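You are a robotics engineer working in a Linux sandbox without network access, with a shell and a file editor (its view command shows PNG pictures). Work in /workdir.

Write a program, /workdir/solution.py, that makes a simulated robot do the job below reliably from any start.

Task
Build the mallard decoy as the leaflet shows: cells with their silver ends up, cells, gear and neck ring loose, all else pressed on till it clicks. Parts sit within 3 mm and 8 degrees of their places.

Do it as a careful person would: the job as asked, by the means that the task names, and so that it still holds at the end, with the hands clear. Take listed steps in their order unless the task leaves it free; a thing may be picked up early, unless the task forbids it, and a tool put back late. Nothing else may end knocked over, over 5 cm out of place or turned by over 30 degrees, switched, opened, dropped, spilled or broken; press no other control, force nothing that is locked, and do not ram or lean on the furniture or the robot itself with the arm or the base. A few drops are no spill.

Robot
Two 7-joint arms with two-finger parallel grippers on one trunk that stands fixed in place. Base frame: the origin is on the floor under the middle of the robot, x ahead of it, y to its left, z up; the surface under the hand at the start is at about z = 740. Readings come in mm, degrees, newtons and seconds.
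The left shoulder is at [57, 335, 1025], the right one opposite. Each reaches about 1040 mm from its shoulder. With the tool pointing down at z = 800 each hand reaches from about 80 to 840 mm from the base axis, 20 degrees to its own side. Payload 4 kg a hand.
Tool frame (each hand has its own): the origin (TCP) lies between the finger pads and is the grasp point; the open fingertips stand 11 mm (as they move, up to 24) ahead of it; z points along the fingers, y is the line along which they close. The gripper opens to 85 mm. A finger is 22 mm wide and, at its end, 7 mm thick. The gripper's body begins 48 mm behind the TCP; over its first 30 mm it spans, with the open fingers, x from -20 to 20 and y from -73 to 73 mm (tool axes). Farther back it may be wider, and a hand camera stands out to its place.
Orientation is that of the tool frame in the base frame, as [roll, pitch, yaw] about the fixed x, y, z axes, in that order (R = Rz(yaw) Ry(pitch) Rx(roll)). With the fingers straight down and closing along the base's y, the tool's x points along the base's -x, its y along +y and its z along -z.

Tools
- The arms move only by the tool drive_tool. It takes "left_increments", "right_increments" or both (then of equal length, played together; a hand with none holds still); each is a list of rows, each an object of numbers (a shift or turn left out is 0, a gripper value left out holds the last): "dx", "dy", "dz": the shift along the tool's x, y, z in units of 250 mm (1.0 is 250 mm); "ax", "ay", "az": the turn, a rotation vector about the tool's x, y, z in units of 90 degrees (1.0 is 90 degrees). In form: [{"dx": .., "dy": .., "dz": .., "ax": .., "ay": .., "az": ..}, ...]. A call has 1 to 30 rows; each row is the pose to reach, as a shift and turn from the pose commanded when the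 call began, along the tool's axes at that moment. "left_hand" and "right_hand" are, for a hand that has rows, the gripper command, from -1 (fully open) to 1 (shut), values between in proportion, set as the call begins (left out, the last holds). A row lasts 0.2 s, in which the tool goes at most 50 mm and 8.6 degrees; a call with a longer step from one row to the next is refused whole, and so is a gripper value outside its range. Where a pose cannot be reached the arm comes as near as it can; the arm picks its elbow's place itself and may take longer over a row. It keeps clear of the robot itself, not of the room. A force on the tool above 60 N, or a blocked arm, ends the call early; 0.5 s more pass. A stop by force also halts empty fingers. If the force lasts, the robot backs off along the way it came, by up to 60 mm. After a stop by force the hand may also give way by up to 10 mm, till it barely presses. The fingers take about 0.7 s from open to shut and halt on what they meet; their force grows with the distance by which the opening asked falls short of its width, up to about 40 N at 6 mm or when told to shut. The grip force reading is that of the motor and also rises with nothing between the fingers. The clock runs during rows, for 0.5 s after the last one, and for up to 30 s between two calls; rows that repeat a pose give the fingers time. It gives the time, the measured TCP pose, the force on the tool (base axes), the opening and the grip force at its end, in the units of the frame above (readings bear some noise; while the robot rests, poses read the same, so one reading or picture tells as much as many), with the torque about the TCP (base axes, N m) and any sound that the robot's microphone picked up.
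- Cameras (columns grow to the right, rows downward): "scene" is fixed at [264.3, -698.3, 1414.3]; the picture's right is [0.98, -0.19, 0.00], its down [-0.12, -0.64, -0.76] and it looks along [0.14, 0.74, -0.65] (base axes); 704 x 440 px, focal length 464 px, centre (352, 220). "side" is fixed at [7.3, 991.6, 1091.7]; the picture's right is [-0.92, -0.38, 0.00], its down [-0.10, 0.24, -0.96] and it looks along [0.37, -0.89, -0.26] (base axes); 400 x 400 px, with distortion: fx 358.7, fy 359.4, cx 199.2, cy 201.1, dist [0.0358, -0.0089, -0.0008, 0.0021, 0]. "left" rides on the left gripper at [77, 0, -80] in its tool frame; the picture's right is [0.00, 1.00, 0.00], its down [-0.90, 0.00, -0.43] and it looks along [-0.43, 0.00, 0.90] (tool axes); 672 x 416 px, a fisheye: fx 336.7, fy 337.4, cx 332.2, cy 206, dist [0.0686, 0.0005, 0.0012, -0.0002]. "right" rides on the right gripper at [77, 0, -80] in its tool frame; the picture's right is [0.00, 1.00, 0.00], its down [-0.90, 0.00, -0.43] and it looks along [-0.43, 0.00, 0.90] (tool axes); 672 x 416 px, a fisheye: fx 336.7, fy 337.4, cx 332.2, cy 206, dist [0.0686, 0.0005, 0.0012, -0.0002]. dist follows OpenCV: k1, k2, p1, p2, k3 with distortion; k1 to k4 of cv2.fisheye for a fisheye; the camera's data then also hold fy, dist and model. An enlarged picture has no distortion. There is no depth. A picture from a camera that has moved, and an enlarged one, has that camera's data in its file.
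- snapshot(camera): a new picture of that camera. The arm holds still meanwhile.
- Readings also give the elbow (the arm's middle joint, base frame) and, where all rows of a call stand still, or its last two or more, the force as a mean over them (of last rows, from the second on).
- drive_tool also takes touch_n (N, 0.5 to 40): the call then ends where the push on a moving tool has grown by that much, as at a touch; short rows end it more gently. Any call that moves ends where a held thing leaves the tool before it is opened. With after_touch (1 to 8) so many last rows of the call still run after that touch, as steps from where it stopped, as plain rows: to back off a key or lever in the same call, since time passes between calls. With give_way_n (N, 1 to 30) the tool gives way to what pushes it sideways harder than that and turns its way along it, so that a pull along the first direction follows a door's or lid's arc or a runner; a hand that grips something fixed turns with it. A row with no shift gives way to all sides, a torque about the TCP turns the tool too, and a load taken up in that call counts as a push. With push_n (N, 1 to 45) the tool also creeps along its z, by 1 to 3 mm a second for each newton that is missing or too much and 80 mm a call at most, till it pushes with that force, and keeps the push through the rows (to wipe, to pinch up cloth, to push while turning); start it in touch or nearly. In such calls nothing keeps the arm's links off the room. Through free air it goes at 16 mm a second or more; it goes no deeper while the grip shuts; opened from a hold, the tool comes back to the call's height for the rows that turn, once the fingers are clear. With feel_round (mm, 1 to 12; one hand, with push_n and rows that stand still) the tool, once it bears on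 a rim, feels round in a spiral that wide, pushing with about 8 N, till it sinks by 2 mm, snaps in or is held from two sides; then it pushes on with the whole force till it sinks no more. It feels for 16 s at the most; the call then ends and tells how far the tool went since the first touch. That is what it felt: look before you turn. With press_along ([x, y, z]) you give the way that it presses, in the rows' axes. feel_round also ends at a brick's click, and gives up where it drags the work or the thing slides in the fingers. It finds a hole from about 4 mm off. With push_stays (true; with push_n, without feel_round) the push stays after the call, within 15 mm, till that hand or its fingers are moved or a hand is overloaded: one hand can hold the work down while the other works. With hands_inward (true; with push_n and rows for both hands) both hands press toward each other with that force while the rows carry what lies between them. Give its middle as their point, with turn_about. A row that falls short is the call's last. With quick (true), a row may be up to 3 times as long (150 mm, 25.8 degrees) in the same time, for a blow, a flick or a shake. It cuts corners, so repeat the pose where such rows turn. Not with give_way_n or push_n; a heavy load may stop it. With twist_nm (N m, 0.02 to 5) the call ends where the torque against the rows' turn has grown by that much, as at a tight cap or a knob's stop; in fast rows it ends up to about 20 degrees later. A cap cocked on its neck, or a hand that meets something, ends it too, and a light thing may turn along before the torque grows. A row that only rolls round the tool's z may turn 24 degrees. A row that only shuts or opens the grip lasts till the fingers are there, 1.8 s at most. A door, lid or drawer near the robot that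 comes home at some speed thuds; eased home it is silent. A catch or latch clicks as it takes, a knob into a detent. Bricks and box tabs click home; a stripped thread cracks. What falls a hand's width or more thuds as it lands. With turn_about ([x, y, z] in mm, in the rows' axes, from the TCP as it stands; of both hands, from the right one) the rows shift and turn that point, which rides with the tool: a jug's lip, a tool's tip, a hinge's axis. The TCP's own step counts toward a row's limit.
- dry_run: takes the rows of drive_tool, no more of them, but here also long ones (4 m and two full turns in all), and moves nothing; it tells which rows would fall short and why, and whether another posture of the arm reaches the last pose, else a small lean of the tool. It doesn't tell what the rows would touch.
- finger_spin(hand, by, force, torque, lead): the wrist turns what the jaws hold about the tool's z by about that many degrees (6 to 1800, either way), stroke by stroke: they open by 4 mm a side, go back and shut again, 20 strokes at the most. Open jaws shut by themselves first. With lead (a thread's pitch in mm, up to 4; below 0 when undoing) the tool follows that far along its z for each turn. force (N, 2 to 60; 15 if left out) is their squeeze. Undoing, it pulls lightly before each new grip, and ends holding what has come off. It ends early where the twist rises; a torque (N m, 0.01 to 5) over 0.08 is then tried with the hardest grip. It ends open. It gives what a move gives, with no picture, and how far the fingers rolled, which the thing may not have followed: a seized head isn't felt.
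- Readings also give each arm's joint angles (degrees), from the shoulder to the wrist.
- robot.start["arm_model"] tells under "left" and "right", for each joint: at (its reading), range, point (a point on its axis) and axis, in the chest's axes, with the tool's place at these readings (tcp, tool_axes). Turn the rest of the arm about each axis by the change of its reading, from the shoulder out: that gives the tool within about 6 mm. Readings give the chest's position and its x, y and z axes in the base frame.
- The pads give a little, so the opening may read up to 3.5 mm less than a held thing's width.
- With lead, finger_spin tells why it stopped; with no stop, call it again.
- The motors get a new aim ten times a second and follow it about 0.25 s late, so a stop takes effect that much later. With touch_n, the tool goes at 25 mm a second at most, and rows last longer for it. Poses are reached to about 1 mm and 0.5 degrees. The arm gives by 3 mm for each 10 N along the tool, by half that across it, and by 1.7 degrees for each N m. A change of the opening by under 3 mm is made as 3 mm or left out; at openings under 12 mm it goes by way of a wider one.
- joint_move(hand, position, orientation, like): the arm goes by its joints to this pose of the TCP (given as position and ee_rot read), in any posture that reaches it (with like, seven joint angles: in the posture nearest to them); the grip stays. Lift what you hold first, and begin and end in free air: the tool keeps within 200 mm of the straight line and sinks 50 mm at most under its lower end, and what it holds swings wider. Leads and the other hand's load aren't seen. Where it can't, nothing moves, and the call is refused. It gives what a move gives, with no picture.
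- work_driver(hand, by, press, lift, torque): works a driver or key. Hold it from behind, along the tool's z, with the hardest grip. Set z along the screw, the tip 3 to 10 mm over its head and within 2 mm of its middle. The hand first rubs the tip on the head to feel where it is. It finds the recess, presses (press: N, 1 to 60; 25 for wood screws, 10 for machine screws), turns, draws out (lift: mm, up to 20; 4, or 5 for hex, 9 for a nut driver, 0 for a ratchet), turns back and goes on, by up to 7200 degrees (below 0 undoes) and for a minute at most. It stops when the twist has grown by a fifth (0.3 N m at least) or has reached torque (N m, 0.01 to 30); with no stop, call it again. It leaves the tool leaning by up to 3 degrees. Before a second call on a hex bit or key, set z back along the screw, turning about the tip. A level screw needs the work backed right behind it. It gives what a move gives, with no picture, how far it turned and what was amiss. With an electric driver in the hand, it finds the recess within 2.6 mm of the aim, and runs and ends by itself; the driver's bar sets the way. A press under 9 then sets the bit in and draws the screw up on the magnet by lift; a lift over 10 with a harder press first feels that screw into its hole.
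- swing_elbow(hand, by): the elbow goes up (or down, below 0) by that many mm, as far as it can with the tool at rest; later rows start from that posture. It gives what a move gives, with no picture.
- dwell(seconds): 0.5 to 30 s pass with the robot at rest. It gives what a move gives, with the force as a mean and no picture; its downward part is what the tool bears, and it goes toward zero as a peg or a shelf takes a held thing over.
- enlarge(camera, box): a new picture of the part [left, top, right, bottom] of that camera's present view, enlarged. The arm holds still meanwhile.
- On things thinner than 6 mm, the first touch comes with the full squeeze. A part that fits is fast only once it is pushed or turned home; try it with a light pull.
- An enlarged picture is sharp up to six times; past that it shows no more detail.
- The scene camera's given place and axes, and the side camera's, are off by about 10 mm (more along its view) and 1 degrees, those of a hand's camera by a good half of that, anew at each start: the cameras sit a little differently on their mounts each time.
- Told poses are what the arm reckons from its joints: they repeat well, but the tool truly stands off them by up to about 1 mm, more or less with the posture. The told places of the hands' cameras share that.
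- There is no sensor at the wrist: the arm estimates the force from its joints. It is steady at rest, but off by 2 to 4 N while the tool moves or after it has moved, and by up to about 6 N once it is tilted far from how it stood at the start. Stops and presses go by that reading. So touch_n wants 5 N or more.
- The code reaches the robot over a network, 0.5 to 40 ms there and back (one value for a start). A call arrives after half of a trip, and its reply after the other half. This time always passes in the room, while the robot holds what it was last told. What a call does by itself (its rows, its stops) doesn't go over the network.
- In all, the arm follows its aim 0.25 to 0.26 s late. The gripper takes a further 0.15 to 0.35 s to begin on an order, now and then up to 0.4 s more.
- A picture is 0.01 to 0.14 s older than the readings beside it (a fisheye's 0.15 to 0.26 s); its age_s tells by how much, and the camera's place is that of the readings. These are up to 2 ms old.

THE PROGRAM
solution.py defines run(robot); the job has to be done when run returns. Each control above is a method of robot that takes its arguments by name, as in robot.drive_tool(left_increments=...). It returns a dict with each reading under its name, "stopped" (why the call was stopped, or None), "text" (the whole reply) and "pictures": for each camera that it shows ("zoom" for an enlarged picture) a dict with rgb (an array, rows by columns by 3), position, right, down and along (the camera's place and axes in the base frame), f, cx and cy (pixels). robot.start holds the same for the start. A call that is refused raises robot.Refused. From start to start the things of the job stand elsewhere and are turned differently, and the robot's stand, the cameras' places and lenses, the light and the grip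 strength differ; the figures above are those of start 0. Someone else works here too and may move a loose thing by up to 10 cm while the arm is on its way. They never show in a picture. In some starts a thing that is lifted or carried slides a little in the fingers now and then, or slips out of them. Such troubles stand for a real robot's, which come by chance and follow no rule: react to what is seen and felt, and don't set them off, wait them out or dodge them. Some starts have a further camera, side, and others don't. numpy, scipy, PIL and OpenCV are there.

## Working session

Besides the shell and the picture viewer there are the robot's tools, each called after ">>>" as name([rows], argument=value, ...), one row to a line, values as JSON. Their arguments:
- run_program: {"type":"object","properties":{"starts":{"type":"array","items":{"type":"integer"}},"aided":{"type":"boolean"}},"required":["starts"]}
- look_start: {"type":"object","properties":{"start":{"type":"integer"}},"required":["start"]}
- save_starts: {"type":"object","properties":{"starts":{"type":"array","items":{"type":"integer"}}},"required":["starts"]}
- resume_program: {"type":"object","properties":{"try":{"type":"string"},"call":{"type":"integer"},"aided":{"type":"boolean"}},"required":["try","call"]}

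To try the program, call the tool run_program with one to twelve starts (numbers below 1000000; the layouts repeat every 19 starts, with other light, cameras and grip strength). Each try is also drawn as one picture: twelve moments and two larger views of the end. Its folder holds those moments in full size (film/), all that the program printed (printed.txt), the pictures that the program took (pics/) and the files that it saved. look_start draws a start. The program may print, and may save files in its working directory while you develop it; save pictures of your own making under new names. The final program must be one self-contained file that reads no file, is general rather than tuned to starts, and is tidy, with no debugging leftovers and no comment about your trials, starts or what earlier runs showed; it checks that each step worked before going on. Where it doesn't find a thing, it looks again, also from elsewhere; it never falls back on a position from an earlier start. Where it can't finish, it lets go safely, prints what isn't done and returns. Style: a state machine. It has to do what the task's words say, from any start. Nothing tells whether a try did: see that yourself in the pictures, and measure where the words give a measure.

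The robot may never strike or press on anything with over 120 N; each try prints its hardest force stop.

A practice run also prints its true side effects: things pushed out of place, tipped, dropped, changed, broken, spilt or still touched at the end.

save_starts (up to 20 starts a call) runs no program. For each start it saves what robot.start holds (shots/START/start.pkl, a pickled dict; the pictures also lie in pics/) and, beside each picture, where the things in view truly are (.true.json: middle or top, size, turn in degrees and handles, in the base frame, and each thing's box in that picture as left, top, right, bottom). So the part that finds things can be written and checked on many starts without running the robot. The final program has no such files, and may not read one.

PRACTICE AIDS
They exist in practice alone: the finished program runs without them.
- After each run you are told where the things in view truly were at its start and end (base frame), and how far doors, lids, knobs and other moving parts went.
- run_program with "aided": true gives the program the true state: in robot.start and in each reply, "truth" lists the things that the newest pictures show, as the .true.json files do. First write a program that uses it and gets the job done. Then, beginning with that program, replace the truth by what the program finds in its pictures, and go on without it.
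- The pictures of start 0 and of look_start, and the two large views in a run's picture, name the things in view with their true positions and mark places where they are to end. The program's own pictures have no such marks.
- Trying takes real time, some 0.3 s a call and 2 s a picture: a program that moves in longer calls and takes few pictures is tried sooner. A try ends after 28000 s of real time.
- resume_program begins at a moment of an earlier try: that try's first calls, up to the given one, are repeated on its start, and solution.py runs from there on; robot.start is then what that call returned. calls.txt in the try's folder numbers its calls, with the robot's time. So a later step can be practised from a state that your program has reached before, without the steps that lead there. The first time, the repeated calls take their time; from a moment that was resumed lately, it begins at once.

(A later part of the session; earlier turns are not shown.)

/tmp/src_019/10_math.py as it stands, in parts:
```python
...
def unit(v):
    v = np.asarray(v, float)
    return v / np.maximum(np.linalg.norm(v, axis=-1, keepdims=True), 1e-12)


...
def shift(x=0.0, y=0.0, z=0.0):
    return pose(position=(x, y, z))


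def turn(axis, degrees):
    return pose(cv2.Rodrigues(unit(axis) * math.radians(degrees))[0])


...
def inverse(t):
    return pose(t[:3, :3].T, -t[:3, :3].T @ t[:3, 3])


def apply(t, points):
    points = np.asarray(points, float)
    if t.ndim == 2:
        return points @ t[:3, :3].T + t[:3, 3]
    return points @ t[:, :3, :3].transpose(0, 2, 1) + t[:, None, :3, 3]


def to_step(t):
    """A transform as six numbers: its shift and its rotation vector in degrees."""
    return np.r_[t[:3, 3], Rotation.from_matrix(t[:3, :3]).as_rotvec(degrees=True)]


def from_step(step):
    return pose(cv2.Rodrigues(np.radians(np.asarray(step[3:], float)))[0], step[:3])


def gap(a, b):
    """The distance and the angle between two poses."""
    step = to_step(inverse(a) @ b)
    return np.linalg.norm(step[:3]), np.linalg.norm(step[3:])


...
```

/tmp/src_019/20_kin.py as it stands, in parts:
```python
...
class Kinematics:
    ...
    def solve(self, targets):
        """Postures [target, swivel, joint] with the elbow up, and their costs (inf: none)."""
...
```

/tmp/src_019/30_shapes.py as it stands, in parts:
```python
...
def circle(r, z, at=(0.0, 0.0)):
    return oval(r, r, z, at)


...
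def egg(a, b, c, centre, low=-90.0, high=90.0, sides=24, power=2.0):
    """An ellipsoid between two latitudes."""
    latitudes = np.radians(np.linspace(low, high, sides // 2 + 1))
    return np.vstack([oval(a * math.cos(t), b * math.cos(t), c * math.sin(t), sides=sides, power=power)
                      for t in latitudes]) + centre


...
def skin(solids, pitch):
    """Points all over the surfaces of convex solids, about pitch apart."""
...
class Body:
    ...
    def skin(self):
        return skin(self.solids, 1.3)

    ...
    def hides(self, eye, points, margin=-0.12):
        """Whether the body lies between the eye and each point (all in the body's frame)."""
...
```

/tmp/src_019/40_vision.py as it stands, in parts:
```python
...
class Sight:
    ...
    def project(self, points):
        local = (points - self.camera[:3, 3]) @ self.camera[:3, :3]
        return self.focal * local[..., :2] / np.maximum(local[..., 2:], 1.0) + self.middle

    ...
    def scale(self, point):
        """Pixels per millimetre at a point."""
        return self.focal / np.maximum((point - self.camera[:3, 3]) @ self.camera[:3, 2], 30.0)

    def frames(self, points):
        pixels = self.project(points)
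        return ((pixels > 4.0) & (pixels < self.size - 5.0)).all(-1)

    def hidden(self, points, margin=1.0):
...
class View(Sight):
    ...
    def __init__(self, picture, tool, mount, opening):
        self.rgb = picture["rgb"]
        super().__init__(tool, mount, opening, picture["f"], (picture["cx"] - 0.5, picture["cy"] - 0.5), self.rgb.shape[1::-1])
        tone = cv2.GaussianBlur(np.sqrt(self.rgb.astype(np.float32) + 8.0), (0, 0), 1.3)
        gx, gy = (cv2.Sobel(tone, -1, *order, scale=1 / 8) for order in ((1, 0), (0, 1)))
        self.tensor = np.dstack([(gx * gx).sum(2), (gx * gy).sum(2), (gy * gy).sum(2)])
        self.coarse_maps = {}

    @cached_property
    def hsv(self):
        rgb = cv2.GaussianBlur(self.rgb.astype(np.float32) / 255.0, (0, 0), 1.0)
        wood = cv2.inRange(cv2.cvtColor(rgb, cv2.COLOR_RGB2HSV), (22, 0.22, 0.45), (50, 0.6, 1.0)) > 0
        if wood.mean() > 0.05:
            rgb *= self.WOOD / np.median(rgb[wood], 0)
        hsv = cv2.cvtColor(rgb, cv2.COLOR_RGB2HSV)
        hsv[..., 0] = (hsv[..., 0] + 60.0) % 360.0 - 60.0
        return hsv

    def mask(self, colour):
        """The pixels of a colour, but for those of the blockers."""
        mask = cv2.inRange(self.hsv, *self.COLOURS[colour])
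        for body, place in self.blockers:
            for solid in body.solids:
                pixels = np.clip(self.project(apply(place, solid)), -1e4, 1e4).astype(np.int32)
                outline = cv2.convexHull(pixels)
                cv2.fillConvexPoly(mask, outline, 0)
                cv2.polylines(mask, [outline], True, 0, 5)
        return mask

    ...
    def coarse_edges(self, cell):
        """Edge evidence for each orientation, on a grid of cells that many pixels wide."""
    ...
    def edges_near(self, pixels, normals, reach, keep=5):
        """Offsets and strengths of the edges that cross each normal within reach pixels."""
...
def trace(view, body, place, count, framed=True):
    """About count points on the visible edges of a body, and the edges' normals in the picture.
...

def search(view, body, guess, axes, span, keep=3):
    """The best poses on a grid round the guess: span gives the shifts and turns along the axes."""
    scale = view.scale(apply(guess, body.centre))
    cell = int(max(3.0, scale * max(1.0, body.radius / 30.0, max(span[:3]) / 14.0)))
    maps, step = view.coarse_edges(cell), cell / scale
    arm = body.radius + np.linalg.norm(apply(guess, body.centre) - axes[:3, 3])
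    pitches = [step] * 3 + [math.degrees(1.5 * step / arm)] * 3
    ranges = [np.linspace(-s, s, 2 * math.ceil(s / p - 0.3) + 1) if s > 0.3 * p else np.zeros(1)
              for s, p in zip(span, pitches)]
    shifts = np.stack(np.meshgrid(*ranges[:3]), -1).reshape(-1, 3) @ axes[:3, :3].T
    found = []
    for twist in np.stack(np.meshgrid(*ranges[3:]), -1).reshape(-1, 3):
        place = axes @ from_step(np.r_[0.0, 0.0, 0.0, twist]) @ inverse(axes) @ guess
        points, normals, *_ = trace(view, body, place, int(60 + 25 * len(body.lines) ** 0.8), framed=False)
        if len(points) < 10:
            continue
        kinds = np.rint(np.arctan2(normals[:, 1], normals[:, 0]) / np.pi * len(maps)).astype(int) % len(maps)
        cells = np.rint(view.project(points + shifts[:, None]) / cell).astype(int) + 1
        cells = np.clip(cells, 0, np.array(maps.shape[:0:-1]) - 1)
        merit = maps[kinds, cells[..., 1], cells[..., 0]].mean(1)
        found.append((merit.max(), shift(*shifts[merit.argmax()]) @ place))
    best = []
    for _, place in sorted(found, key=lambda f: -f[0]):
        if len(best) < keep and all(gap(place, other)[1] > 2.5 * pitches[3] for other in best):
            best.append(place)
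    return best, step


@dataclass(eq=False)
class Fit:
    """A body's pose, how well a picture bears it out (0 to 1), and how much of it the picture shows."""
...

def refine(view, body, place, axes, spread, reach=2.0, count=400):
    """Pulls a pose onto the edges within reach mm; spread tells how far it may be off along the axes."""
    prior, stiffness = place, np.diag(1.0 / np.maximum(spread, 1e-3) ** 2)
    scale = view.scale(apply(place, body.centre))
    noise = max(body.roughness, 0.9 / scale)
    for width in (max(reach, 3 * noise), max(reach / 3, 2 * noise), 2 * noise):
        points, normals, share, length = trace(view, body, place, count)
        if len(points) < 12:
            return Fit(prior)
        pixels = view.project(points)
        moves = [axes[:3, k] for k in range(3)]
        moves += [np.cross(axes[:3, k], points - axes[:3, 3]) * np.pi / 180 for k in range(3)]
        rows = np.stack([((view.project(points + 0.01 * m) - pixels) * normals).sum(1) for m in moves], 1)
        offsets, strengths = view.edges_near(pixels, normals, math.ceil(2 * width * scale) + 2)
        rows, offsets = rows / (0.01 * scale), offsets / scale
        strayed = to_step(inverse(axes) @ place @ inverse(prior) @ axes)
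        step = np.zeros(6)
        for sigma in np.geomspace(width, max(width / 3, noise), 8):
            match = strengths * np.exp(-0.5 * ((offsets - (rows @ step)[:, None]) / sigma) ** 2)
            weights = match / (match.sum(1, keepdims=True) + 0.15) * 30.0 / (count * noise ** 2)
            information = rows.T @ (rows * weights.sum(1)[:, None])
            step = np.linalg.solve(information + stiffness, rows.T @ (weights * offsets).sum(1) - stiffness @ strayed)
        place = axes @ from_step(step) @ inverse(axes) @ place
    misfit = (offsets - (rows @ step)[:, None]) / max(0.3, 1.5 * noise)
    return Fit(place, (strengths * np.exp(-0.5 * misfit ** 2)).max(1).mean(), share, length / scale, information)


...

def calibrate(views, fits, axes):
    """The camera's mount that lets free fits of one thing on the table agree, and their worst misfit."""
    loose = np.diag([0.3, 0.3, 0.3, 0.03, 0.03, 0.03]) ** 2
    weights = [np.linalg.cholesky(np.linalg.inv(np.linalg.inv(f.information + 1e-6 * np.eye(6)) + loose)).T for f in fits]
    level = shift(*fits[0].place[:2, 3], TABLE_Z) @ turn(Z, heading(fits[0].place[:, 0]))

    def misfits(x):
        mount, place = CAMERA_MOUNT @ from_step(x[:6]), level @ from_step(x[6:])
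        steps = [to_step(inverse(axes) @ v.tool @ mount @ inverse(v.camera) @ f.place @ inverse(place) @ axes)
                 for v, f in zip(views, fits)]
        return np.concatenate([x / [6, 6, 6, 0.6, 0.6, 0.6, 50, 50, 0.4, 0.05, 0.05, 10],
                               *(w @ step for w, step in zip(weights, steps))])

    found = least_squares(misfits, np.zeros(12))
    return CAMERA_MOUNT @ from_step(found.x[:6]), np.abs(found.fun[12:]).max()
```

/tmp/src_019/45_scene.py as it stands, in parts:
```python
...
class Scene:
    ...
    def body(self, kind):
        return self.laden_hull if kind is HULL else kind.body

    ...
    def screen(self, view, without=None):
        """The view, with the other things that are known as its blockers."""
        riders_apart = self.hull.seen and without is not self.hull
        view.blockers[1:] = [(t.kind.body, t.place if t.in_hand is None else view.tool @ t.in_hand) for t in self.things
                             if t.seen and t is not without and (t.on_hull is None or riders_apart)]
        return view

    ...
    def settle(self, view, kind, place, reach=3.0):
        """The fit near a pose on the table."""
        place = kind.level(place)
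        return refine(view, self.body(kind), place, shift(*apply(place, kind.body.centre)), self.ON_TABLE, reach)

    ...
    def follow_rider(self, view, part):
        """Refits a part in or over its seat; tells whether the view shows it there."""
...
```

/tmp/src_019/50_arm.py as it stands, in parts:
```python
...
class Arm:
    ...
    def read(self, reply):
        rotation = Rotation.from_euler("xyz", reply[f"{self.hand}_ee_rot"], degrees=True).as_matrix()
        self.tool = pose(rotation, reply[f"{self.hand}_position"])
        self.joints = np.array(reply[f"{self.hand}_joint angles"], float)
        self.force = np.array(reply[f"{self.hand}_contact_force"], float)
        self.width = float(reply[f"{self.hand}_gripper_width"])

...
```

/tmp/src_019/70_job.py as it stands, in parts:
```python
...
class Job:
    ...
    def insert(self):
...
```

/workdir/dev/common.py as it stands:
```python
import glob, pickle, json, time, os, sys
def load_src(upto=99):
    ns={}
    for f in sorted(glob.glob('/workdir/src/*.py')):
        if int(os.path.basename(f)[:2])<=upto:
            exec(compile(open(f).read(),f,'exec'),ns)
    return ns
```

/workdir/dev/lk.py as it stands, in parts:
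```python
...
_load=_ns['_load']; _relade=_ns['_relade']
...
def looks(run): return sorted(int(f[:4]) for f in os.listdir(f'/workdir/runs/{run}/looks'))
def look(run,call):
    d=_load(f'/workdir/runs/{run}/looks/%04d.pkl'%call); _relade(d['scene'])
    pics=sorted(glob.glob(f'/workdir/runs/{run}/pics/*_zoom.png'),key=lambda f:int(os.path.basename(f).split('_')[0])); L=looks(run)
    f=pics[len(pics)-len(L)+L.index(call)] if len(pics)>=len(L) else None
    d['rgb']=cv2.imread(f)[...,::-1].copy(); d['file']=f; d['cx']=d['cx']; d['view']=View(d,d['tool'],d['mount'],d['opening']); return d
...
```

View /workdir/view/a.png

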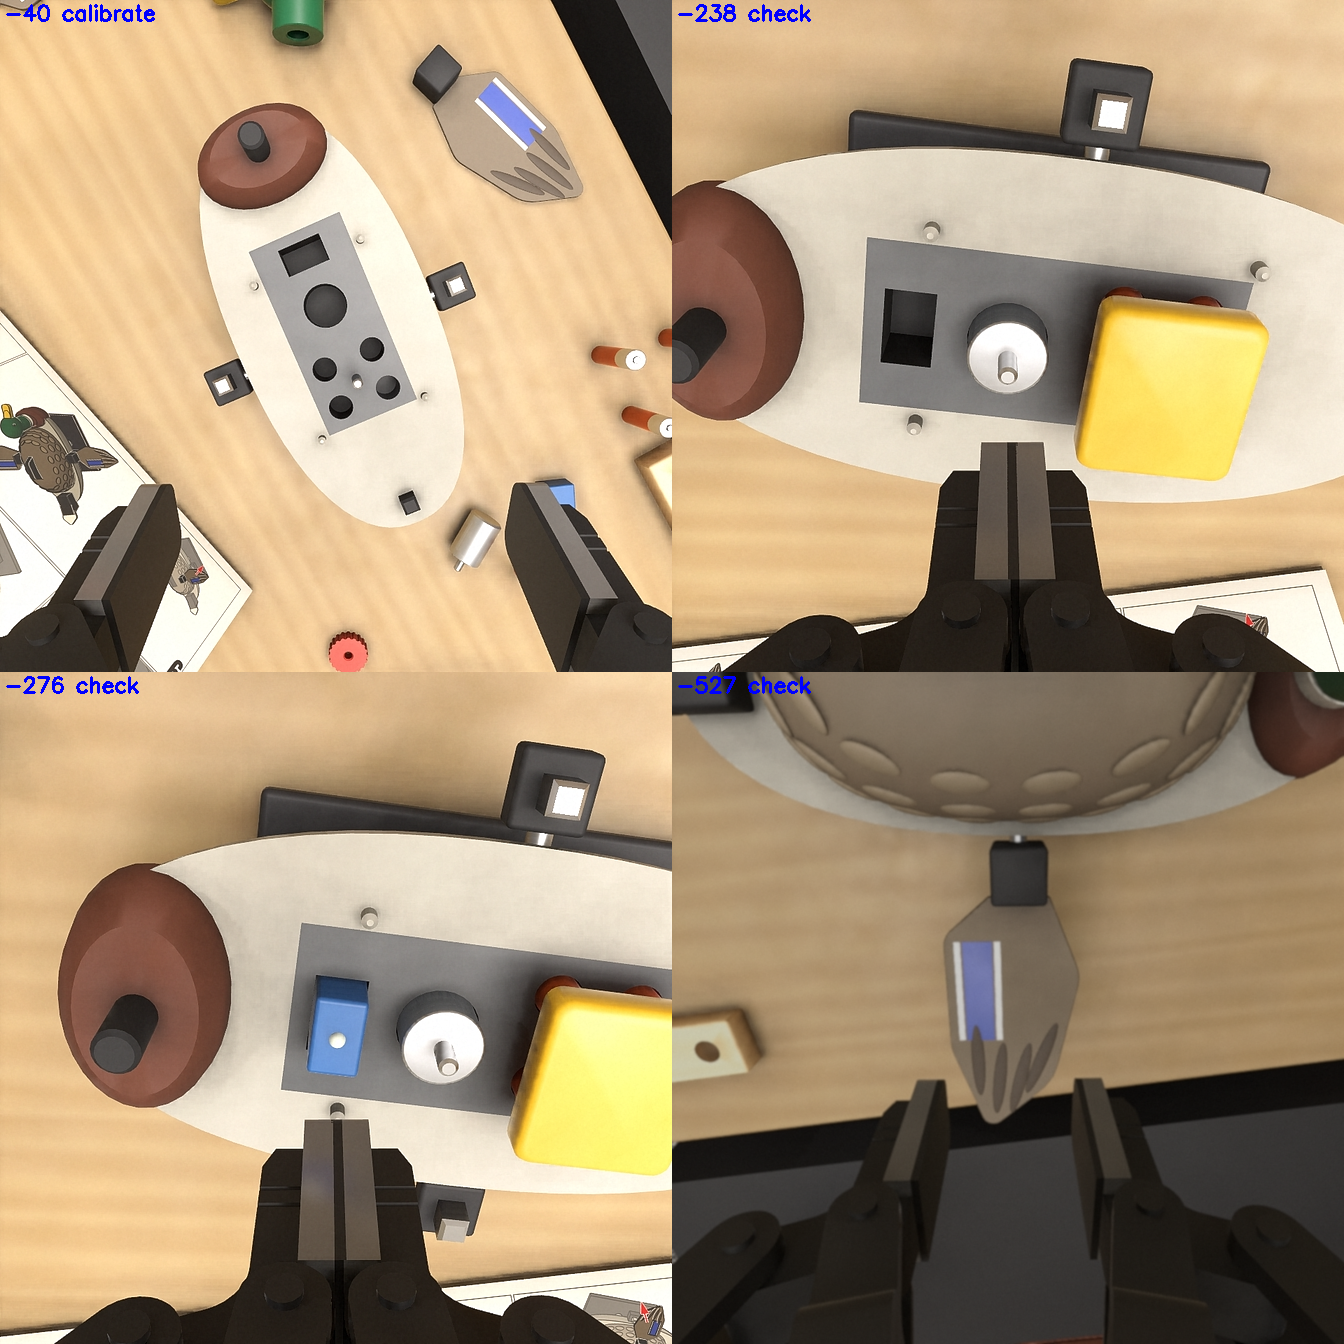

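```bash
cd /workdir && ls runs/006_start3 runs/007_start3 | head -80 | tr '\n' ' '; cat dev/m2.py; cat src/20_kin.py | sed -n 1,94p
```

```text
runs/006_start3: back_held.pkl back_held.png back_under0.pkl back_under0.png back_under1.pkl back_under1.png calls.txt film film.png grip_a0.pkl grip_a0.png grip_a14.pkl grip_a14.png grip_a40.pkl grip_a40.png grip_a85.pkl grip_a85.png grip_a_all.pkl grip_a_all.png grip_b.pkl grip_b.png grip_b_all.pkl grip_b_all.png left_held.pkl left_held.png left_under0.pkl left_under0.png left_under1.pkl left_under1.png lid_held.pkl lid_held.png lid_under0.pkl lid_under0.png lid_under1.pkl lid_under1.png pics printed.txt solution.py tail_held.pkl tail_held.png tail_under0.pkl tail_under0.png tail_under1.pkl tail_under1.png  runs/007_start3: back_held.pkl back_held.png back_pre.pkl back_pre.png back_probe20.pkl back_probe20.png back_probe30.pkl back_probe30.png back_probe50.pkl back_probe50.png back_probe70.pkl back_probe70.png back_under0.pkl back_under0.png back_under1.pkl back_under1.png calls.txt film film.png lid_held.pkl lid_held.png lid_pre.pkl lid_pre.png lid_under0.pkl lid_under0.png lid_under1.pkl lid_under1.png pics printed.txt solution.py tail_held.pkl tail_held.png tail_pre.pkl import sys,cv2,numpy as np
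out=sys.argv[1]; cols=int(sys.argv[2]); sc=float(sys.argv[3]); fs=sys.argv[4:]
ims=[cv2.resize(cv2.imread(f),None,fx=sc,fy=sc,interpolation=cv2.INTER_AREA) for f in fs]
h=max(i.shape[0] for i in ims); w=max(i.shape[1] for i in ims)
rows=(len(ims)+cols-1)//cols; M=np.zeros((rows*h,cols*w,3),np.uint8)
for k,(i,f) in enumerate(zip(ims,fs)):
    i=i.copy(); cv2.putText(i,f[-28:],(2,11),0,.4,(255,0,255),1)
    M[k//cols*h:k//cols*h+i.shape[0],k%cols*w:k%cols*w+i.shape[1]]=i
cv2.imwrite(out,M)
# ----------------------------------------------------------------------------
# Kinematics of one arm (shoulder - elbow - wrist), for many postures at once
# ----------------------------------------------------------------------------


def rotations(axis, radians):
    k = np.cross(np.eye(3), axis)
    radians = np.asarray(radians)[..., None, None]
    return np.eye(3) + np.sin(radians) * k + (1.0 - np.cos(radians)) * (k @ k)


class Kinematics:
    SWIVELS = (0, -22, 22, -45, 45)
    MARGIN = np.array([10.0, 10.0, 10.0, 6.0, 10.0, 7.0, 8.0])

    def __init__(self, model, chest):
        self.limits = np.array(model["range"], float)
        self.axes = unit(model["axis"])
        self.points = apply(chest, model["point"])
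        self.axes = self.axes @ chest[:3, :3].T
        self.tool = chest @ pose(np.array(model["tool_axes"]).T, model["tcp"])
        tools, points, axes = self.forward(-np.array([model["at"]], float))
        u, _, vt = np.linalg.svd(tools[0, :3, :3])
        self.tool, self.points, self.axes = pose(u @ vt, tools[0, :3, 3]), points[0], axes[0]
        self.signs = np.sign([a[2 - i % 2] for i, a in enumerate(self.axes)])
        self.shoulder = np.r_[self.points[0, :2], self.points[1, 2]]
        self.upper = self.points[3, 2] - self.points[1, 2]
        self.lower = self.points[5, 2] - self.points[3, 2]
        self.hand_length = self.tool[2, 3] - self.points[5, 2]
        self.reach = self.upper + self.lower - 14.0

    def forward(self, q):
        """Tool poses, joint points and joint axes for rows of joint angles."""
        rot = np.tile(np.eye(3), (len(q), 1, 1))
        pos = np.zeros((len(q), 3))
        points, axes = [], []
        for i, (point, axis) in enumerate(zip(self.points, self.axes)):
            points.append(rot @ point + pos)
            axes.append(rot @ axis)
            rot = rot @ rotations(axis, np.radians(q[:, i]))
            pos = points[-1] - rot @ point
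        tools = np.tile(np.eye(4), (len(q), 1, 1))
        tools[:, :3, :3] = rot @ self.tool[:3, :3]
        tools[:, :3, 3] = rot @ self.tool[:3, 3] + pos
        return tools, np.stack(points, 1), np.stack(axes, 1)

    def solve(self, targets):
        """Postures [target, swivel, joint] with the elbow up, and their costs (inf: none)."""
        targets = np.asarray(targets).reshape(-1, 4, 4)
        count = len(self.SWIVELS)
        goals = np.repeat(targets, count, 0)
        swivel = np.radians(np.tile(self.SWIVELS, len(targets)))[:, None]
        wrist = goals[:, :3, 3] - self.hand_length * goals[:, :3, 2]
        span = wrist - self.shoulder
        reach = np.linalg.norm(span, axis=1, keepdims=True)
        line = span / reach
        lift = np.arccos(np.clip((self.upper ** 2 + reach ** 2 - self.lower ** 2)
                                 / (2 * self.upper * reach), -1.0, 0.999))
        side = unit(np.cross(Z, line))
        up = np.cross(line, side)
        upper = line * np.cos(lift) + np.sin(lift) * (up * np.cos(swivel) + side * np.sin(swivel))
        lower = unit(span - self.upper * upper)
        lean = np.where((upper[:, :2] * line[:, :2]).sum(1) < 0, -1.0, 1.0)
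        a1 = np.arctan2(lean * upper[:, 1], lean * upper[:, 0])
        a2 = lean * np.arccos(np.clip(upper[:, 2], -1.0, 1.0))
        rot = rotations(Z, a1) @ rotations(Y, a2)
        local = np.einsum("nji,nj->ni", rot, lower)
        a3, a4 = np.arctan2(local[:, 1], local[:, 0]), np.arccos(np.clip(local[:, 2], -1.0, 1.0))
        rot = rot @ rotations(Z, a3) @ rotations(Y, a4)
        hand = rot.transpose(0, 2, 1) @ goals[:, :3, :3] @ self.tool[:3, :3].T
        bend = np.where(hand[:, 0, 2] < -0.5 * np.abs(hand[:, 1, 2]), -1.0, 1.0)
        a5 = np.arctan2(bend * hand[:, 1, 2], bend * hand[:, 0, 2])
        a6 = bend * np.arccos(np.clip(hand[:, 2, 2], -1.0, 1.0))
        a7 = np.arctan2(bend * hand[:, 2, 1], -bend * hand[:, 2, 0])
        q = np.degrees(np.stack([a1, a2, a3, a4, a5, a6, a7], 1)) * self.signs
        slack = (np.minimum(q - self.limits[:, 0], self.limits[:, 1] - q) - self.MARGIN).min(1)
        cost = (np.degrees(swivel[:, 0]) / 35.0) ** 2 + (q[:, 2] / 110.0) ** 2
        cost += np.maximum(0.0, 15.0 - slack) / 10.0 + np.maximum(0.0, 25.0 - np.abs(q[:, 5])) / 8.0
        cost += np.maximum(0.0, reach[:, 0] - self.reach + 30.0) / 30.0
        elbow = self.shoulder + self.upper * upper
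        at_trunk = (np.hypot(wrist[:, 0], wrist[:, 1]) < 200.0) | (np.hypot(elbow[:, 0], elbow[:, 1]) < 190.0)
        cost[(reach[:, 0] > self.reach) | (slack < 0.0) | at_trunk | (wrist[:, 0] < 100.0)] = np.inf
        return q.reshape(-1, count, 7), cost.reshape(-1, count)

    def within_reach(self, tools):
        """The poses, drawn in toward the shoulder where the arm is too short for them."""
        span = tools[..., :3, 3] - self.hand_length * tools[..., :3, 2] - self.shoulder
        room = np.sqrt(np.maximum((self.reach - 2.0) ** 2 - span[..., 2:] ** 2, 0.0))
        excess = np.maximum(np.linalg.norm(span[..., :2], axis=-1, keepdims=True) - room, 0.0)
        tools = tools.copy()
        tools[..., :2, 3] -= excess * unit(span[..., :2])
        return tools
```

```bash
cd /workdir && ls runs/007_start3/*under*.png; python dev/m2.py view/a.png 4 0.55 runs/007_start3/{lid,tail,back}_under{0,1}.png runs/006_start3/left_under{0,1}.png
```

```text
runs/007_start3/back_under0.png
runs/007_start3/back_under1.png
runs/007_start3/lid_under0.png
runs/007_start3/lid_under1.png
runs/007_start3/tail_under0.png
runs/007_start3/tail_under1.png
```

View /workdir/view/a.png

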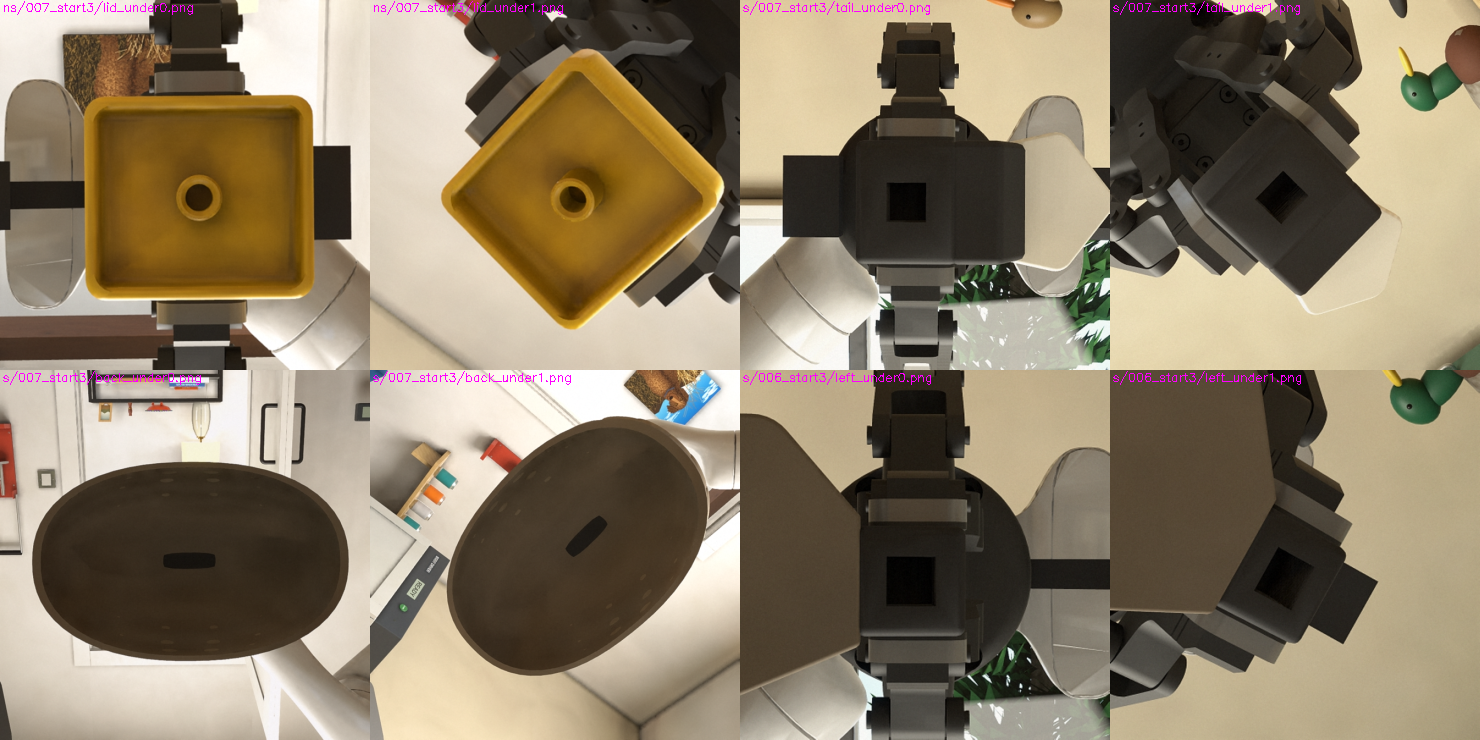

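```bash
cd /workdir && cat > dev/t14.py <<'E'
import sys; sys.path.insert(0,'/workdir/dev')
from lk import *
import lk
cap=skin([egg(3,3,3,(0,0,38.4),35,sides=16)],0.5); cap=cap[np.abs(np.linalg.norm(cap-[0,0,38.4],axis=1)-3)<.15]
TOK={'receiver':('steel',cap),'motor':('steel',np.vstack([circle(3,z) for z in np.arange(40,49.,1)])),'cell':('orange',np.vstack([circle(7,z) for z in np.arange(3,12.,2)]))}
def votes(v,kind,p):
    colour,marks=TOK[kind.name]; F=shift(z=kind.waist)@turn(X,180)@shift(z=-kind.waist); out=[]
    mask=cv2.inRange(v.hsv,*v.COLOURS[colour])
    for q in (p,p@F):
        pts=apply(q,marks); eye=apply(inverse(q),v.camera[:3,3])
        ok=v.frames(pts)&~v.hidden(pts)&~kind.body.hides(eye,marks+0.35*unit(eye-marks))
        px=np.unique(np.rint(v.project(pts[ok])).astype(int),axis=0)
        out+=[len(px), (mask[px[:,1],px[:,0]]>0).mean() if len(px) else 0.]
    return out
rows=[]
for run in sys.argv[1:]:
  for c in looks(run):
    d=lk._load(f'/workdir/runs/{run}/looks/%04d.pkl'%c)
    if not any(t.kind.token and t.seen and t.seat is None for t in d['scene'].parts): continue
    d=look(run,c); v,sc=d['view'],d['scene']
    for t in sc.parts:
        if t.kind.token and t.seen and t.seat is None and t.in_hand is None:
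            p=t.place
            if not v.frames(apply(p,t.kind.body.centre)): continue
            sc.screen(v,t)
            if t.on_table:
                f=sc.settle(v,t.kind,p)
                if not f.telling or f.support<.42: continue
                p=f.place
            else:
                if not sc.follow_rider(v,t): continue
                p=t.place
            top=apply(p,(0,0,2*t.kind.waist)); face=unit(v.camera[:3,3]-top)@p[:3,2]
            rows.append((t.kind.name,run[-1:],c,'tab' if t.on_table else 'seat',face,v.scale(top),*votes(v,t.kind,p)))
pickle.dump(rows,open('/tmp/t14.pkl','wb'))
E
time python dev/t14.py 019_start{0,1,2,3,4,6} && python - <<'E'
import pickle,numpy as np
rows=pickle.load(open('/tmp/t14.pkl','rb'))
for r in rows:
    if r[0]=='receiver': print(*r[1:4],'face %.2f sc %.1f  n %d %.2f | n %d %.2f'%r[4:])
for k in ('motor','cell'):
    R=[r for r in rows if r[0]==k]; print(k,len(R))
    a=np.array([r[7] for r in R if r[6]>10]); b=np.array([r[9] for r in R if r[8]>10])
    print(np.percentile(a,[0,5,25,50,100]).round(2),np.percentile(b,[0,50,75,95,100]).round(2))
    for r in R:
        if r[6]>10 and r[7]<.35 or r[8]>10 and r[9]>.2: print(*r[1:4],'face %.2f sc %.1f  n %d %.2f | n %d %.2f'%r[4:])
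E
```

```text
0 44 tab face 0.37 sc 2.1  n 47 0.00 | n 0 0.00
0 72 tab face 0.20 sc 2.1  n 41 0.00 | n 0 0.00
0 97 tab face -0.35 sc 2.2  n 0 0.00 | n 41 0.76
0 107 tab face -0.57 sc 1.3  n 0 0.00 | n 30 0.00
0 118 tab face -0.64 sc 1.9  n 0 0.00 | n 59 0.00
0 133 tab face -0.37 sc 1.7  n 0 0.00 | n 37 0.00
0 158 tab face -0.33 sc 1.3  n 0 0.00 | n 23 0.00
0 172 tab face -0.28 sc 1.8  n 0 0.00 | n 31 0.00
0 175 tab face 0.50 sc 2.3  n 60 0.63 | n 0 0.00
0 179 tab face 0.58 sc 4.5  n 96 0.53 | n 0 0.00
0 241 tab face 0.26 sc 2.8  n 54 0.91 | n 0 0.00
0 245 tab face 0.42 sc 5.7  n 96 0.93 | n 0 0.00
0 263 seat face 0.65 sc 3.1  n 89 0.93 | n 0 0.00
0 276 seat face 0.88 sc 3.3  n 103 0.85 | n 0 0.00
1 42 tab face -0.48 sc 2.1  n 0 0.00 | n 49 0.67
1 66 tab face -0.56 sc 2.0  n 0 0.00 | n 53 0.66
1 127 tab face 0.02 sc 1.4  n 20 0.50 | n 8 0.88
1 169 tab face 0.28 sc 2.8  n 60 0.73 | n 0 0.00
1 173 tab face 0.44 sc 5.7  n 93 0.80 | n 0 0.00
1 190 seat face 0.67 sc 3.1  n 84 0.92 | n 0 0.00
1 202 seat face 0.89 sc 3.3  n 103 0.78 | n 0 0.00
2 64 tab face -0.21 sc 1.4  n 0 0.00 | n 0 0.00
2 96 tab face 0.13 sc 2.6  n 46 0.00 | n 0 0.00
2 106 tab face -0.12 sc 1.3  n 0 0.00 | n 16 0.94
2 177 tab face 0.27 sc 2.7  n 57 0.00 | n 0 0.00
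2 181 tab face 0.19 sc 5.6  n 80 0.00 | n 0 0.00
2 197 tab face 0.97 sc 2.8  n 96 0.00 | n 0 0.00
2 201 tab face 0.82 sc 5.8  n 113 0.00 | n 0 0.00
2 246 seat face 0.87 sc 3.3  n 105 0.00 | n 0 0.00
2 263 seat face 0.89 sc 3.3  n 105 0.00 | n 0 0.00
2 279 seat face 0.89 sc 3.3  n 103 0.00 | n 0 0.00
2 296 seat face 0.89 sc 3.3  n 103 0.00 | n 0 0.00
2 312 seat face 0.89 sc 3.3  n 103 0.00 | n 0 0.00
2 328 seat face 0.89 sc 3.3  n 101 0.00 | n 0 0.00
2 344 seat face 0.89 sc 3.3  n 103 0.00 | n 0 0.00
2 361 seat face 0.89 sc 3.3  n 100 0.00 | n 0 0.00
3 36 tab face 0.09 sc 2.6  n 49 0.92 | n 4 0.25
3 46 tab face 0.48 sc 1.5  n 36 0.64 | n 0 0.00
3 57 tab face 0.48 sc 2.3  n 58 0.86 | n 0 0.00
3 70 tab face 0.27 sc 1.4  n 0 0.00 | n 0 0.00
3 136 tab face -0.48 sc 2.2  n 0 0.00 | n 54 0.00
3 146 tab face 0.32 sc 1.6  n 36 0.72 | n 0 0.00
3 161 tab face 0.37 sc 2.2  n 52 0.90 | n 0 0.00
3 164 tab face -0.72 sc 2.5  n 0 0.00 | n 78 0.00
3 168 tab face -0.91 sc 4.7  n 0 0.00 | n 113 0.00
3 183 tab face 0.27 sc 2.7  n 54 0.94 | n 0 0.00
3 187 tab face 0.38 sc 5.6  n 89 0.98 | n 0 0.00
3 215 seat face 0.65 sc 3.1  n 84 0.86 | n 0 0.00
3 229 seat face 0.88 sc 3.3  n 101 0.98 | n 0 0.00
4 42 tab face -0.66 sc 1.8  n 0 0.00 | n 58 0.00
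4 82 tab face -0.60 sc 1.1  n 0 0.00 | n 24 0.00
4 225 tab face 0.12 sc 2.9  n 50 0.96 | n 0 0.00
4 229 tab face 0.41 sc 5.9  n 92 0.86 | n 0 0.00
4 244 tab face 0.28 sc 2.8  n 56 0.88 | n 0 0.00
4 248 tab face 0.44 sc 5.8  n 93 0.39 | n 0 0.00
4 265 seat face 0.66 sc 3.1  n 84 0.89 | n 0 0.00
4 278 seat face 0.89 sc 3.3  n 101 0.98 | n 0 0.00
6 156 tab face -0.12 sc 1.8  n 8 1.00 | n 26 0.65
6 216 tab face -0.65 sc 0.7  n 0 0.00 | n 17 0.29
6 227 tab face 0.62 sc 1.1  n 25 0.36 | n 0 0.00
6 244 tab face 0.30 sc 2.8  n 58 0.98 | n 0 0.00
6 248 tab face 0.43 sc 5.7  n 91 0.91 | n 0 0.00
6 265 seat face 0.67 sc 3.1  n 86 0.99 | n 0 0.00
6 280 seat face 0.83 sc 2.7  n 94 0.90 | n 0 0.00
motor 54
[0.14 0.23 0.28 0.34 0.95] [0. 0. 0. 0. 0.]
0 44 tab face -0.66 sc 1.9  n 16 0.31 | n 135 0.00
0 97 tab face 0.17 sc 2.6  n 134 0.34 | n 118 0.00
0 101 tab face 0.39 sc 5.1  n 76 0.29 | n 57 0.00
0 175 tab face 0.67 sc 2.8  n 148 0.34 | n 0 0.00
0 179 tab face 0.86 sc 5.9  n 151 0.20 | n 0 0.00
0 198 tab face 0.85 sc 5.7  n 146 0.27 | n 0 0.00
1 117 tab face -0.02 sc 2.7  n 127 0.34 | n 135 0.00
1 210 tab face 0.21 sc 5.5  n 160 0.28 | n 99 0.00
1 230 tab face 0.86 sc 5.7  n 152 0.24 | n 0 0.00
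2 120 tab face 0.24 sc 2.5  n 134 0.30 | n 112 0.00
3 233 tab face 0.67 sc 2.8  n 155 0.26 | n 0 0.00
3 237 tab face 0.87 sc 5.7  n 147 0.24 | n 0 0.00
3 256 tab face 0.83 sc 5.6  n 164 0.34 | n 0 0.00
4 198 tab face -0.02 sc 3.2  n 44 0.14 | n 146 0.00
4 281 tab face 0.31 sc 2.7  n 151 0.34 | n 85 0.00
4 285 tab face 0.45 sc 5.4  n 171 0.23 | n 22 0.00
4 304 tab face -0.15 sc 5.4  n 161 0.23 | n 166 0.00
4 324 tab face 0.21 sc 5.6  n 158 0.24 | n 100 0.00
4 344 tab face 0.86 sc 5.6  n 147 0.33 | n 0 0.00
6 71 tab face -0.41 sc 4.6  n 24 0.33 | n 156 0.00
6 77 tab face 0.59 sc 1.4  n 96 0.28 | n 0 0.00
6 87 tab face 0.59 sc 1.3  n 93 0.28 | n 0 0.00
6 190 tab face 0.45 sc 5.8  n 171 0.22 | n 20 0.00
6 209 tab face 0.47 sc 5.5  n 169 0.25 | n 19 0.00
6 227 seat face 0.69 sc 3.0  n 151 0.30 | n 0 0.00
cell 102
[0.   0.28 0.61 0.81 1.  ] [0. 0. 0. 0. 0.]
1 42 tab face 1.00 sc 3.0  n 37 0.05 | n 48 0.00
1 42 tab face 0.99 sc 3.3  n 50 0.08 | n 70 0.00
1 66 tab face 1.00 sc 3.1  n 22 0.00 | n 35 0.00
4 89 tab face -0.28 sc 1.5  n 74 0.26 | n 80 0.00
4 93 tab face -0.48 sc 2.1  n 85 0.32 | n 85 0.00
real	0m34.132s
user	0m46.855s
sys	0m0.756s
```

```bash
cd /workdir
python - <<'E'
import re
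p='src/40_vision.py'; s=open(p).read()
a=s.index('def search(view, body'); b=s.index('@dataclass(eq=False)\nclass Fit')
s=s[:a]+'''def lattice(span, pitch):
    """The points of a grid that reaches that far each way along each axis."""
    ranges = [np.linspace(-s, s, 2 * math.ceil(s / p - 0.3) + 1) if s > 0.3 * p else np.zeros(1)
              for s, p in np.broadcast(span, pitch)]
    return np.stack(np.meshgrid(*ranges), -1).reshape(-1, len(ranges))


def twisted(place, axes, twists):
    """The pose, turned about the axes by each rotation vector."""
    return [axes @ from_step(np.r_[0.0, 0.0, 0.0, twist]) @ inverse(axes) @ place for twist in twists]


def sweep(views, body, places, shifts, step, apart, keep):
    """The best of the poses at their best shifts, judged to about step mm; they differ by apart degrees or more."""
    cells = [max(round(step * view.scale(apply(places[0], body.centre))), 2) for view in views]
    found = []
    for place in places:
        merits = []
        for view, cell in zip(views, cells):
            maps = view.coarse_edges(cell)
            points, normals, *_ = trace(view, body, place, int(60 + 25 * len(body.lines) ** 0.8), framed=False)
            slants = np.rint(np.arctan2(normals[:, 1], normals[:, 0]) / np.pi * len(maps)).astype(int) % len(maps)
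            spots = np.rint(view.project(points + shifts[:, None]) / cell).astype(int) + 1
            spots = np.clip(spots, 0, np.array(maps.shape[:0:-1]) - 1)
            merits.append(maps[slants, spots[..., 1], spots[..., 0]])
        if np.hstack(merits).shape[1] >= 10 * len(views):
            merit = np.hstack(merits).mean(1)
            found.append((merit.max(), shift(*shifts[merit.argmax()]) @ place))
    best = []
    for _, place in sorted(found, key=lambda f: -f[0]):
        if len(best) < keep and all(gap(place, other)[1] > apart for other in best):
            best.append(place)
    return best


'''+s[b:]
a=s.index('def refine(view, body'); b=s.index('def calibrate(views')
s=s[:a]+'''def measure(view, body, place, axes, reach, count):
    """For points on a body's edges: how they move with each step along the axes, and the edges near them (mm)."""
    points, normals, share, length = trace(view, body, place, count)
    if len(points) < 12:
        return None
    scale, pixels = view.scale(apply(place, body.centre)), view.project(points)
    moves = [axes[:3, k] for k in range(3)]
    moves += [np.cross(axes[:3, k], points - axes[:3, 3]) * np.pi / 180 for k in range(3)]
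    rows = np.stack([((view.project(points + 0.01 * m) - pixels) * normals).sum(1) for m in moves], 1)
    offsets, strengths = view.edges_near(pixels, normals, math.ceil(reach * scale) + 2)
    return rows / (0.01 * scale), offsets / scale, strengths, [share], [length / scale]


def refine(views, body, place, axes, spread, reach=2.0, count=400):
    """Pulls a pose onto the edges within reach mm; spread tells how far it may be off along the axes."""
    prior, stiffness = place, np.diag(1.0 / np.maximum(spread, 1e-3) ** 2)
    noise = max(body.roughness, 0.9 / np.mean([view.scale(apply(place, body.centre)) for view in views]))
    for width in (max(reach, 3 * noise), max(reach / 3, 2 * noise), 2 * noise):
        measures = [m for view in views if (m := measure(view, body, place, axes, 2 * width, count))]
        if not measures:
            return Fit(prior)
        rows, offsets, strengths, shares, lengths = map(np.concatenate, zip(*measures))
        strayed = to_step(inverse(axes) @ place @ inverse(prior) @ axes)
        step = np.zeros(6)
        for sigma in np.geomspace(width, max(width / 3, noise), 8):
            match = strengths * np.exp(-0.5 * ((offsets - (rows @ step)[:, None]) / sigma) ** 2)
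            weights = match / (match.sum(1, keepdims=True) + 0.15) * 30.0 / (count * noise ** 2)
            information = rows.T @ (rows * weights.sum(1)[:, None])
            step = np.linalg.solve(information + stiffness, rows.T @ (weights * offsets).sum(1) - stiffness @ strayed)
        place = axes @ from_step(step) @ inverse(axes) @ place
    misfit = (offsets - (rows @ step)[:, None]) / max(0.3, 1.5 * noise)
    support = (strengths * np.exp(-0.5 * misfit ** 2)).max(1).mean()
    return Fit(place, support, shares.max(), lengths.sum(), information)


def hunt(view, body, guess, axes, span, spread, keep=3):
    """The best fit round a guess: span gives the shifts and turns along the axes."""
    middle = apply(guess, body.centre)
    step = max(3.0 / view.scale(middle), 1.0, body.radius / 30.0, max(span[:3]) / 14.0)
    pitch = math.degrees(1.5 * step / (body.radius + np.linalg.norm(middle - axes[:3, 3])))
    places = sweep([view], body, twisted(guess, axes, lattice(span[3:], pitch)),
                   lattice(span[:3], step) @ axes[:3, :3].T, step, 2.5 * pitch, keep)
    pivots = [shift(*(apply(place @ inverse(guess), axes[:3, 3]) - axes[:3, 3])) @ axes for place in places]
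    fits = [refine([view], body, place, pivot, spread, 1.3 * step) for place, pivot in zip(places, pivots)]
    return max(fits, key=lambda f: f.evidence, default=Fit(guess))


def tumble(views, body, attitudes, points, spread):
    """The best fit in any of the attitudes, or between them, with their origin near one of the points."""
    middle, pitch, step = points.mean(0), ATTITUDE_PITCH, body.radius / 7.0
    places = sweep(views, body, [shift(*middle) @ a for a in attitudes], points - middle, step, 1.0, 12)
    for keep in (5, 3):
        pitch, step = pitch / 2.5, step / 1.8
        places = [near for place in places
                  for near in twisted(place, shift(*apply(place, body.centre)), lattice([pitch] * 3, pitch))]
        places = sweep(views, body, places, lattice([2 * step] * 3, step), step, 3 * pitch, keep) if places else []
    fits = [refine(views, body, place, shift(*apply(place, body.centre)), spread, 2 * step) for place in places]
    return max(fits, key=lambda f: f.evidence, default=Fit(np.eye(4)))


'''+s[b:]
s=s.replace('''    def mask(self, colour):
        """The pixels of a colour, but for those of the blockers."""
        mask = cv2.inRange(self.hsv, *self.COLOURS[colour])
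        for body, place in self.blockers:
''','''    def mask(self, colour, blockers=None):
        """The pixels of a colour, but for those of the blockers."""
        mask = cv2.inRange(self.hsv, *self.COLOURS[colour])
        for body, place in self.blockers if blockers is None else blockers:
''')
s=s.replace('''    @cached_property
    def over_table(self):''','''    def sample(self, image, points):
        """What an image of the picture's size holds at points; 0 beyond its border."""
        pixels = np.clip(np.rint(self.project(points)) + 1, 0, self.size + 1).astype(int)
        return np.pad(image, 1)[pixels[..., 1], pixels[..., 0]]

    @cached_property
    def over_table(self):''')
open(p,'w').write(s)
E
grep -n "refine(\|search(\|hunt(" src/*.py
```

```text
src/40_vision.py:243:def refine(views, body, place, axes, spread, reach=2.0, count=400):
src/40_vision.py:265:def hunt(view, body, guess, axes, span, spread, keep=3):
src/40_vision.py:273:    fits = [refine([view], body, place, pivot, spread, 1.3 * step) for place, pivot in zip(places, pivots)]
src/40_vision.py:286:    fits = [refine(views, body, place, shift(*apply(place, body.centre)), spread, 2 * step) for place in places]
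src/45_scene.py:119:                    yield hunt(view, self.body(kind), shift(*(spot - key)) @ rest, shift(*spot), (reach, reach, 0, 0, 0, yaw),
src/45_scene.py:125:        return refine(view, self.body(kind), place, shift(*apply(place, kind.body.centre)), self.ON_TABLE, reach)
src/45_scene.py:152:            fit = refine(view, kind.token, place, place, (0.3, 0.3, 0.3, 0.1, 0.1, 0.1), 0.8, 120)
src/45_scene.py:183:        fit = refine(self.screen(view, self.hull), self.laden_hull, self.hull.place, shift(*point), self.CLOSE_UP, 2.5, 1500)
src/45_scene.py:192:        fit = refine(view, body, guess, view.tool, self.IN_HAND, 1.5, 700)
src/45_scene.py:193:        slid = hunt(view, body, guess, view.tool, (8, 0, 12, 0, 30, 0), 2.0 * np.array(self.IN_HAND), keep=2)
src/45_scene.py:205:        fit = hunt(view, part.kind.body, guess, guess, (0, 0, half + 3.0, 0, 0, 8.0 * (part.kind.turns < ROUND)), self.IN_SEAT)
src/45_scene.py:206:        fit = refine(view, part.kind.body, fit.place, fit.place, self.IN_SEAT, 1.0, 700)
src/70_job.py:97:        if hull.attempts > self.MOST_ATTEMPTS or not hull.seen and not self.search([hull]):
src/70_job.py:105:                fit = hunt(views[-1], HULL.body, hull.place, deck, (25, 25, 0, 0, 0, 3), (9, 9, 9, 1, 1, 2), keep=1)
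src/70_job.py:106:                fits.append(refine(views[-1], HULL.body, fit.place, deck, (9, 9, 9, 1, 1, 2), 1.5, 900))
src/70_job.py:126:        self.search([t for t in (scene.hull, *scene.parts) if not t.seen])
src/70_job.py:130:    def search(self, things):
src/70_job.py:160:        if not self.search([t for t in (hull, *due) if not t.seen]):
```

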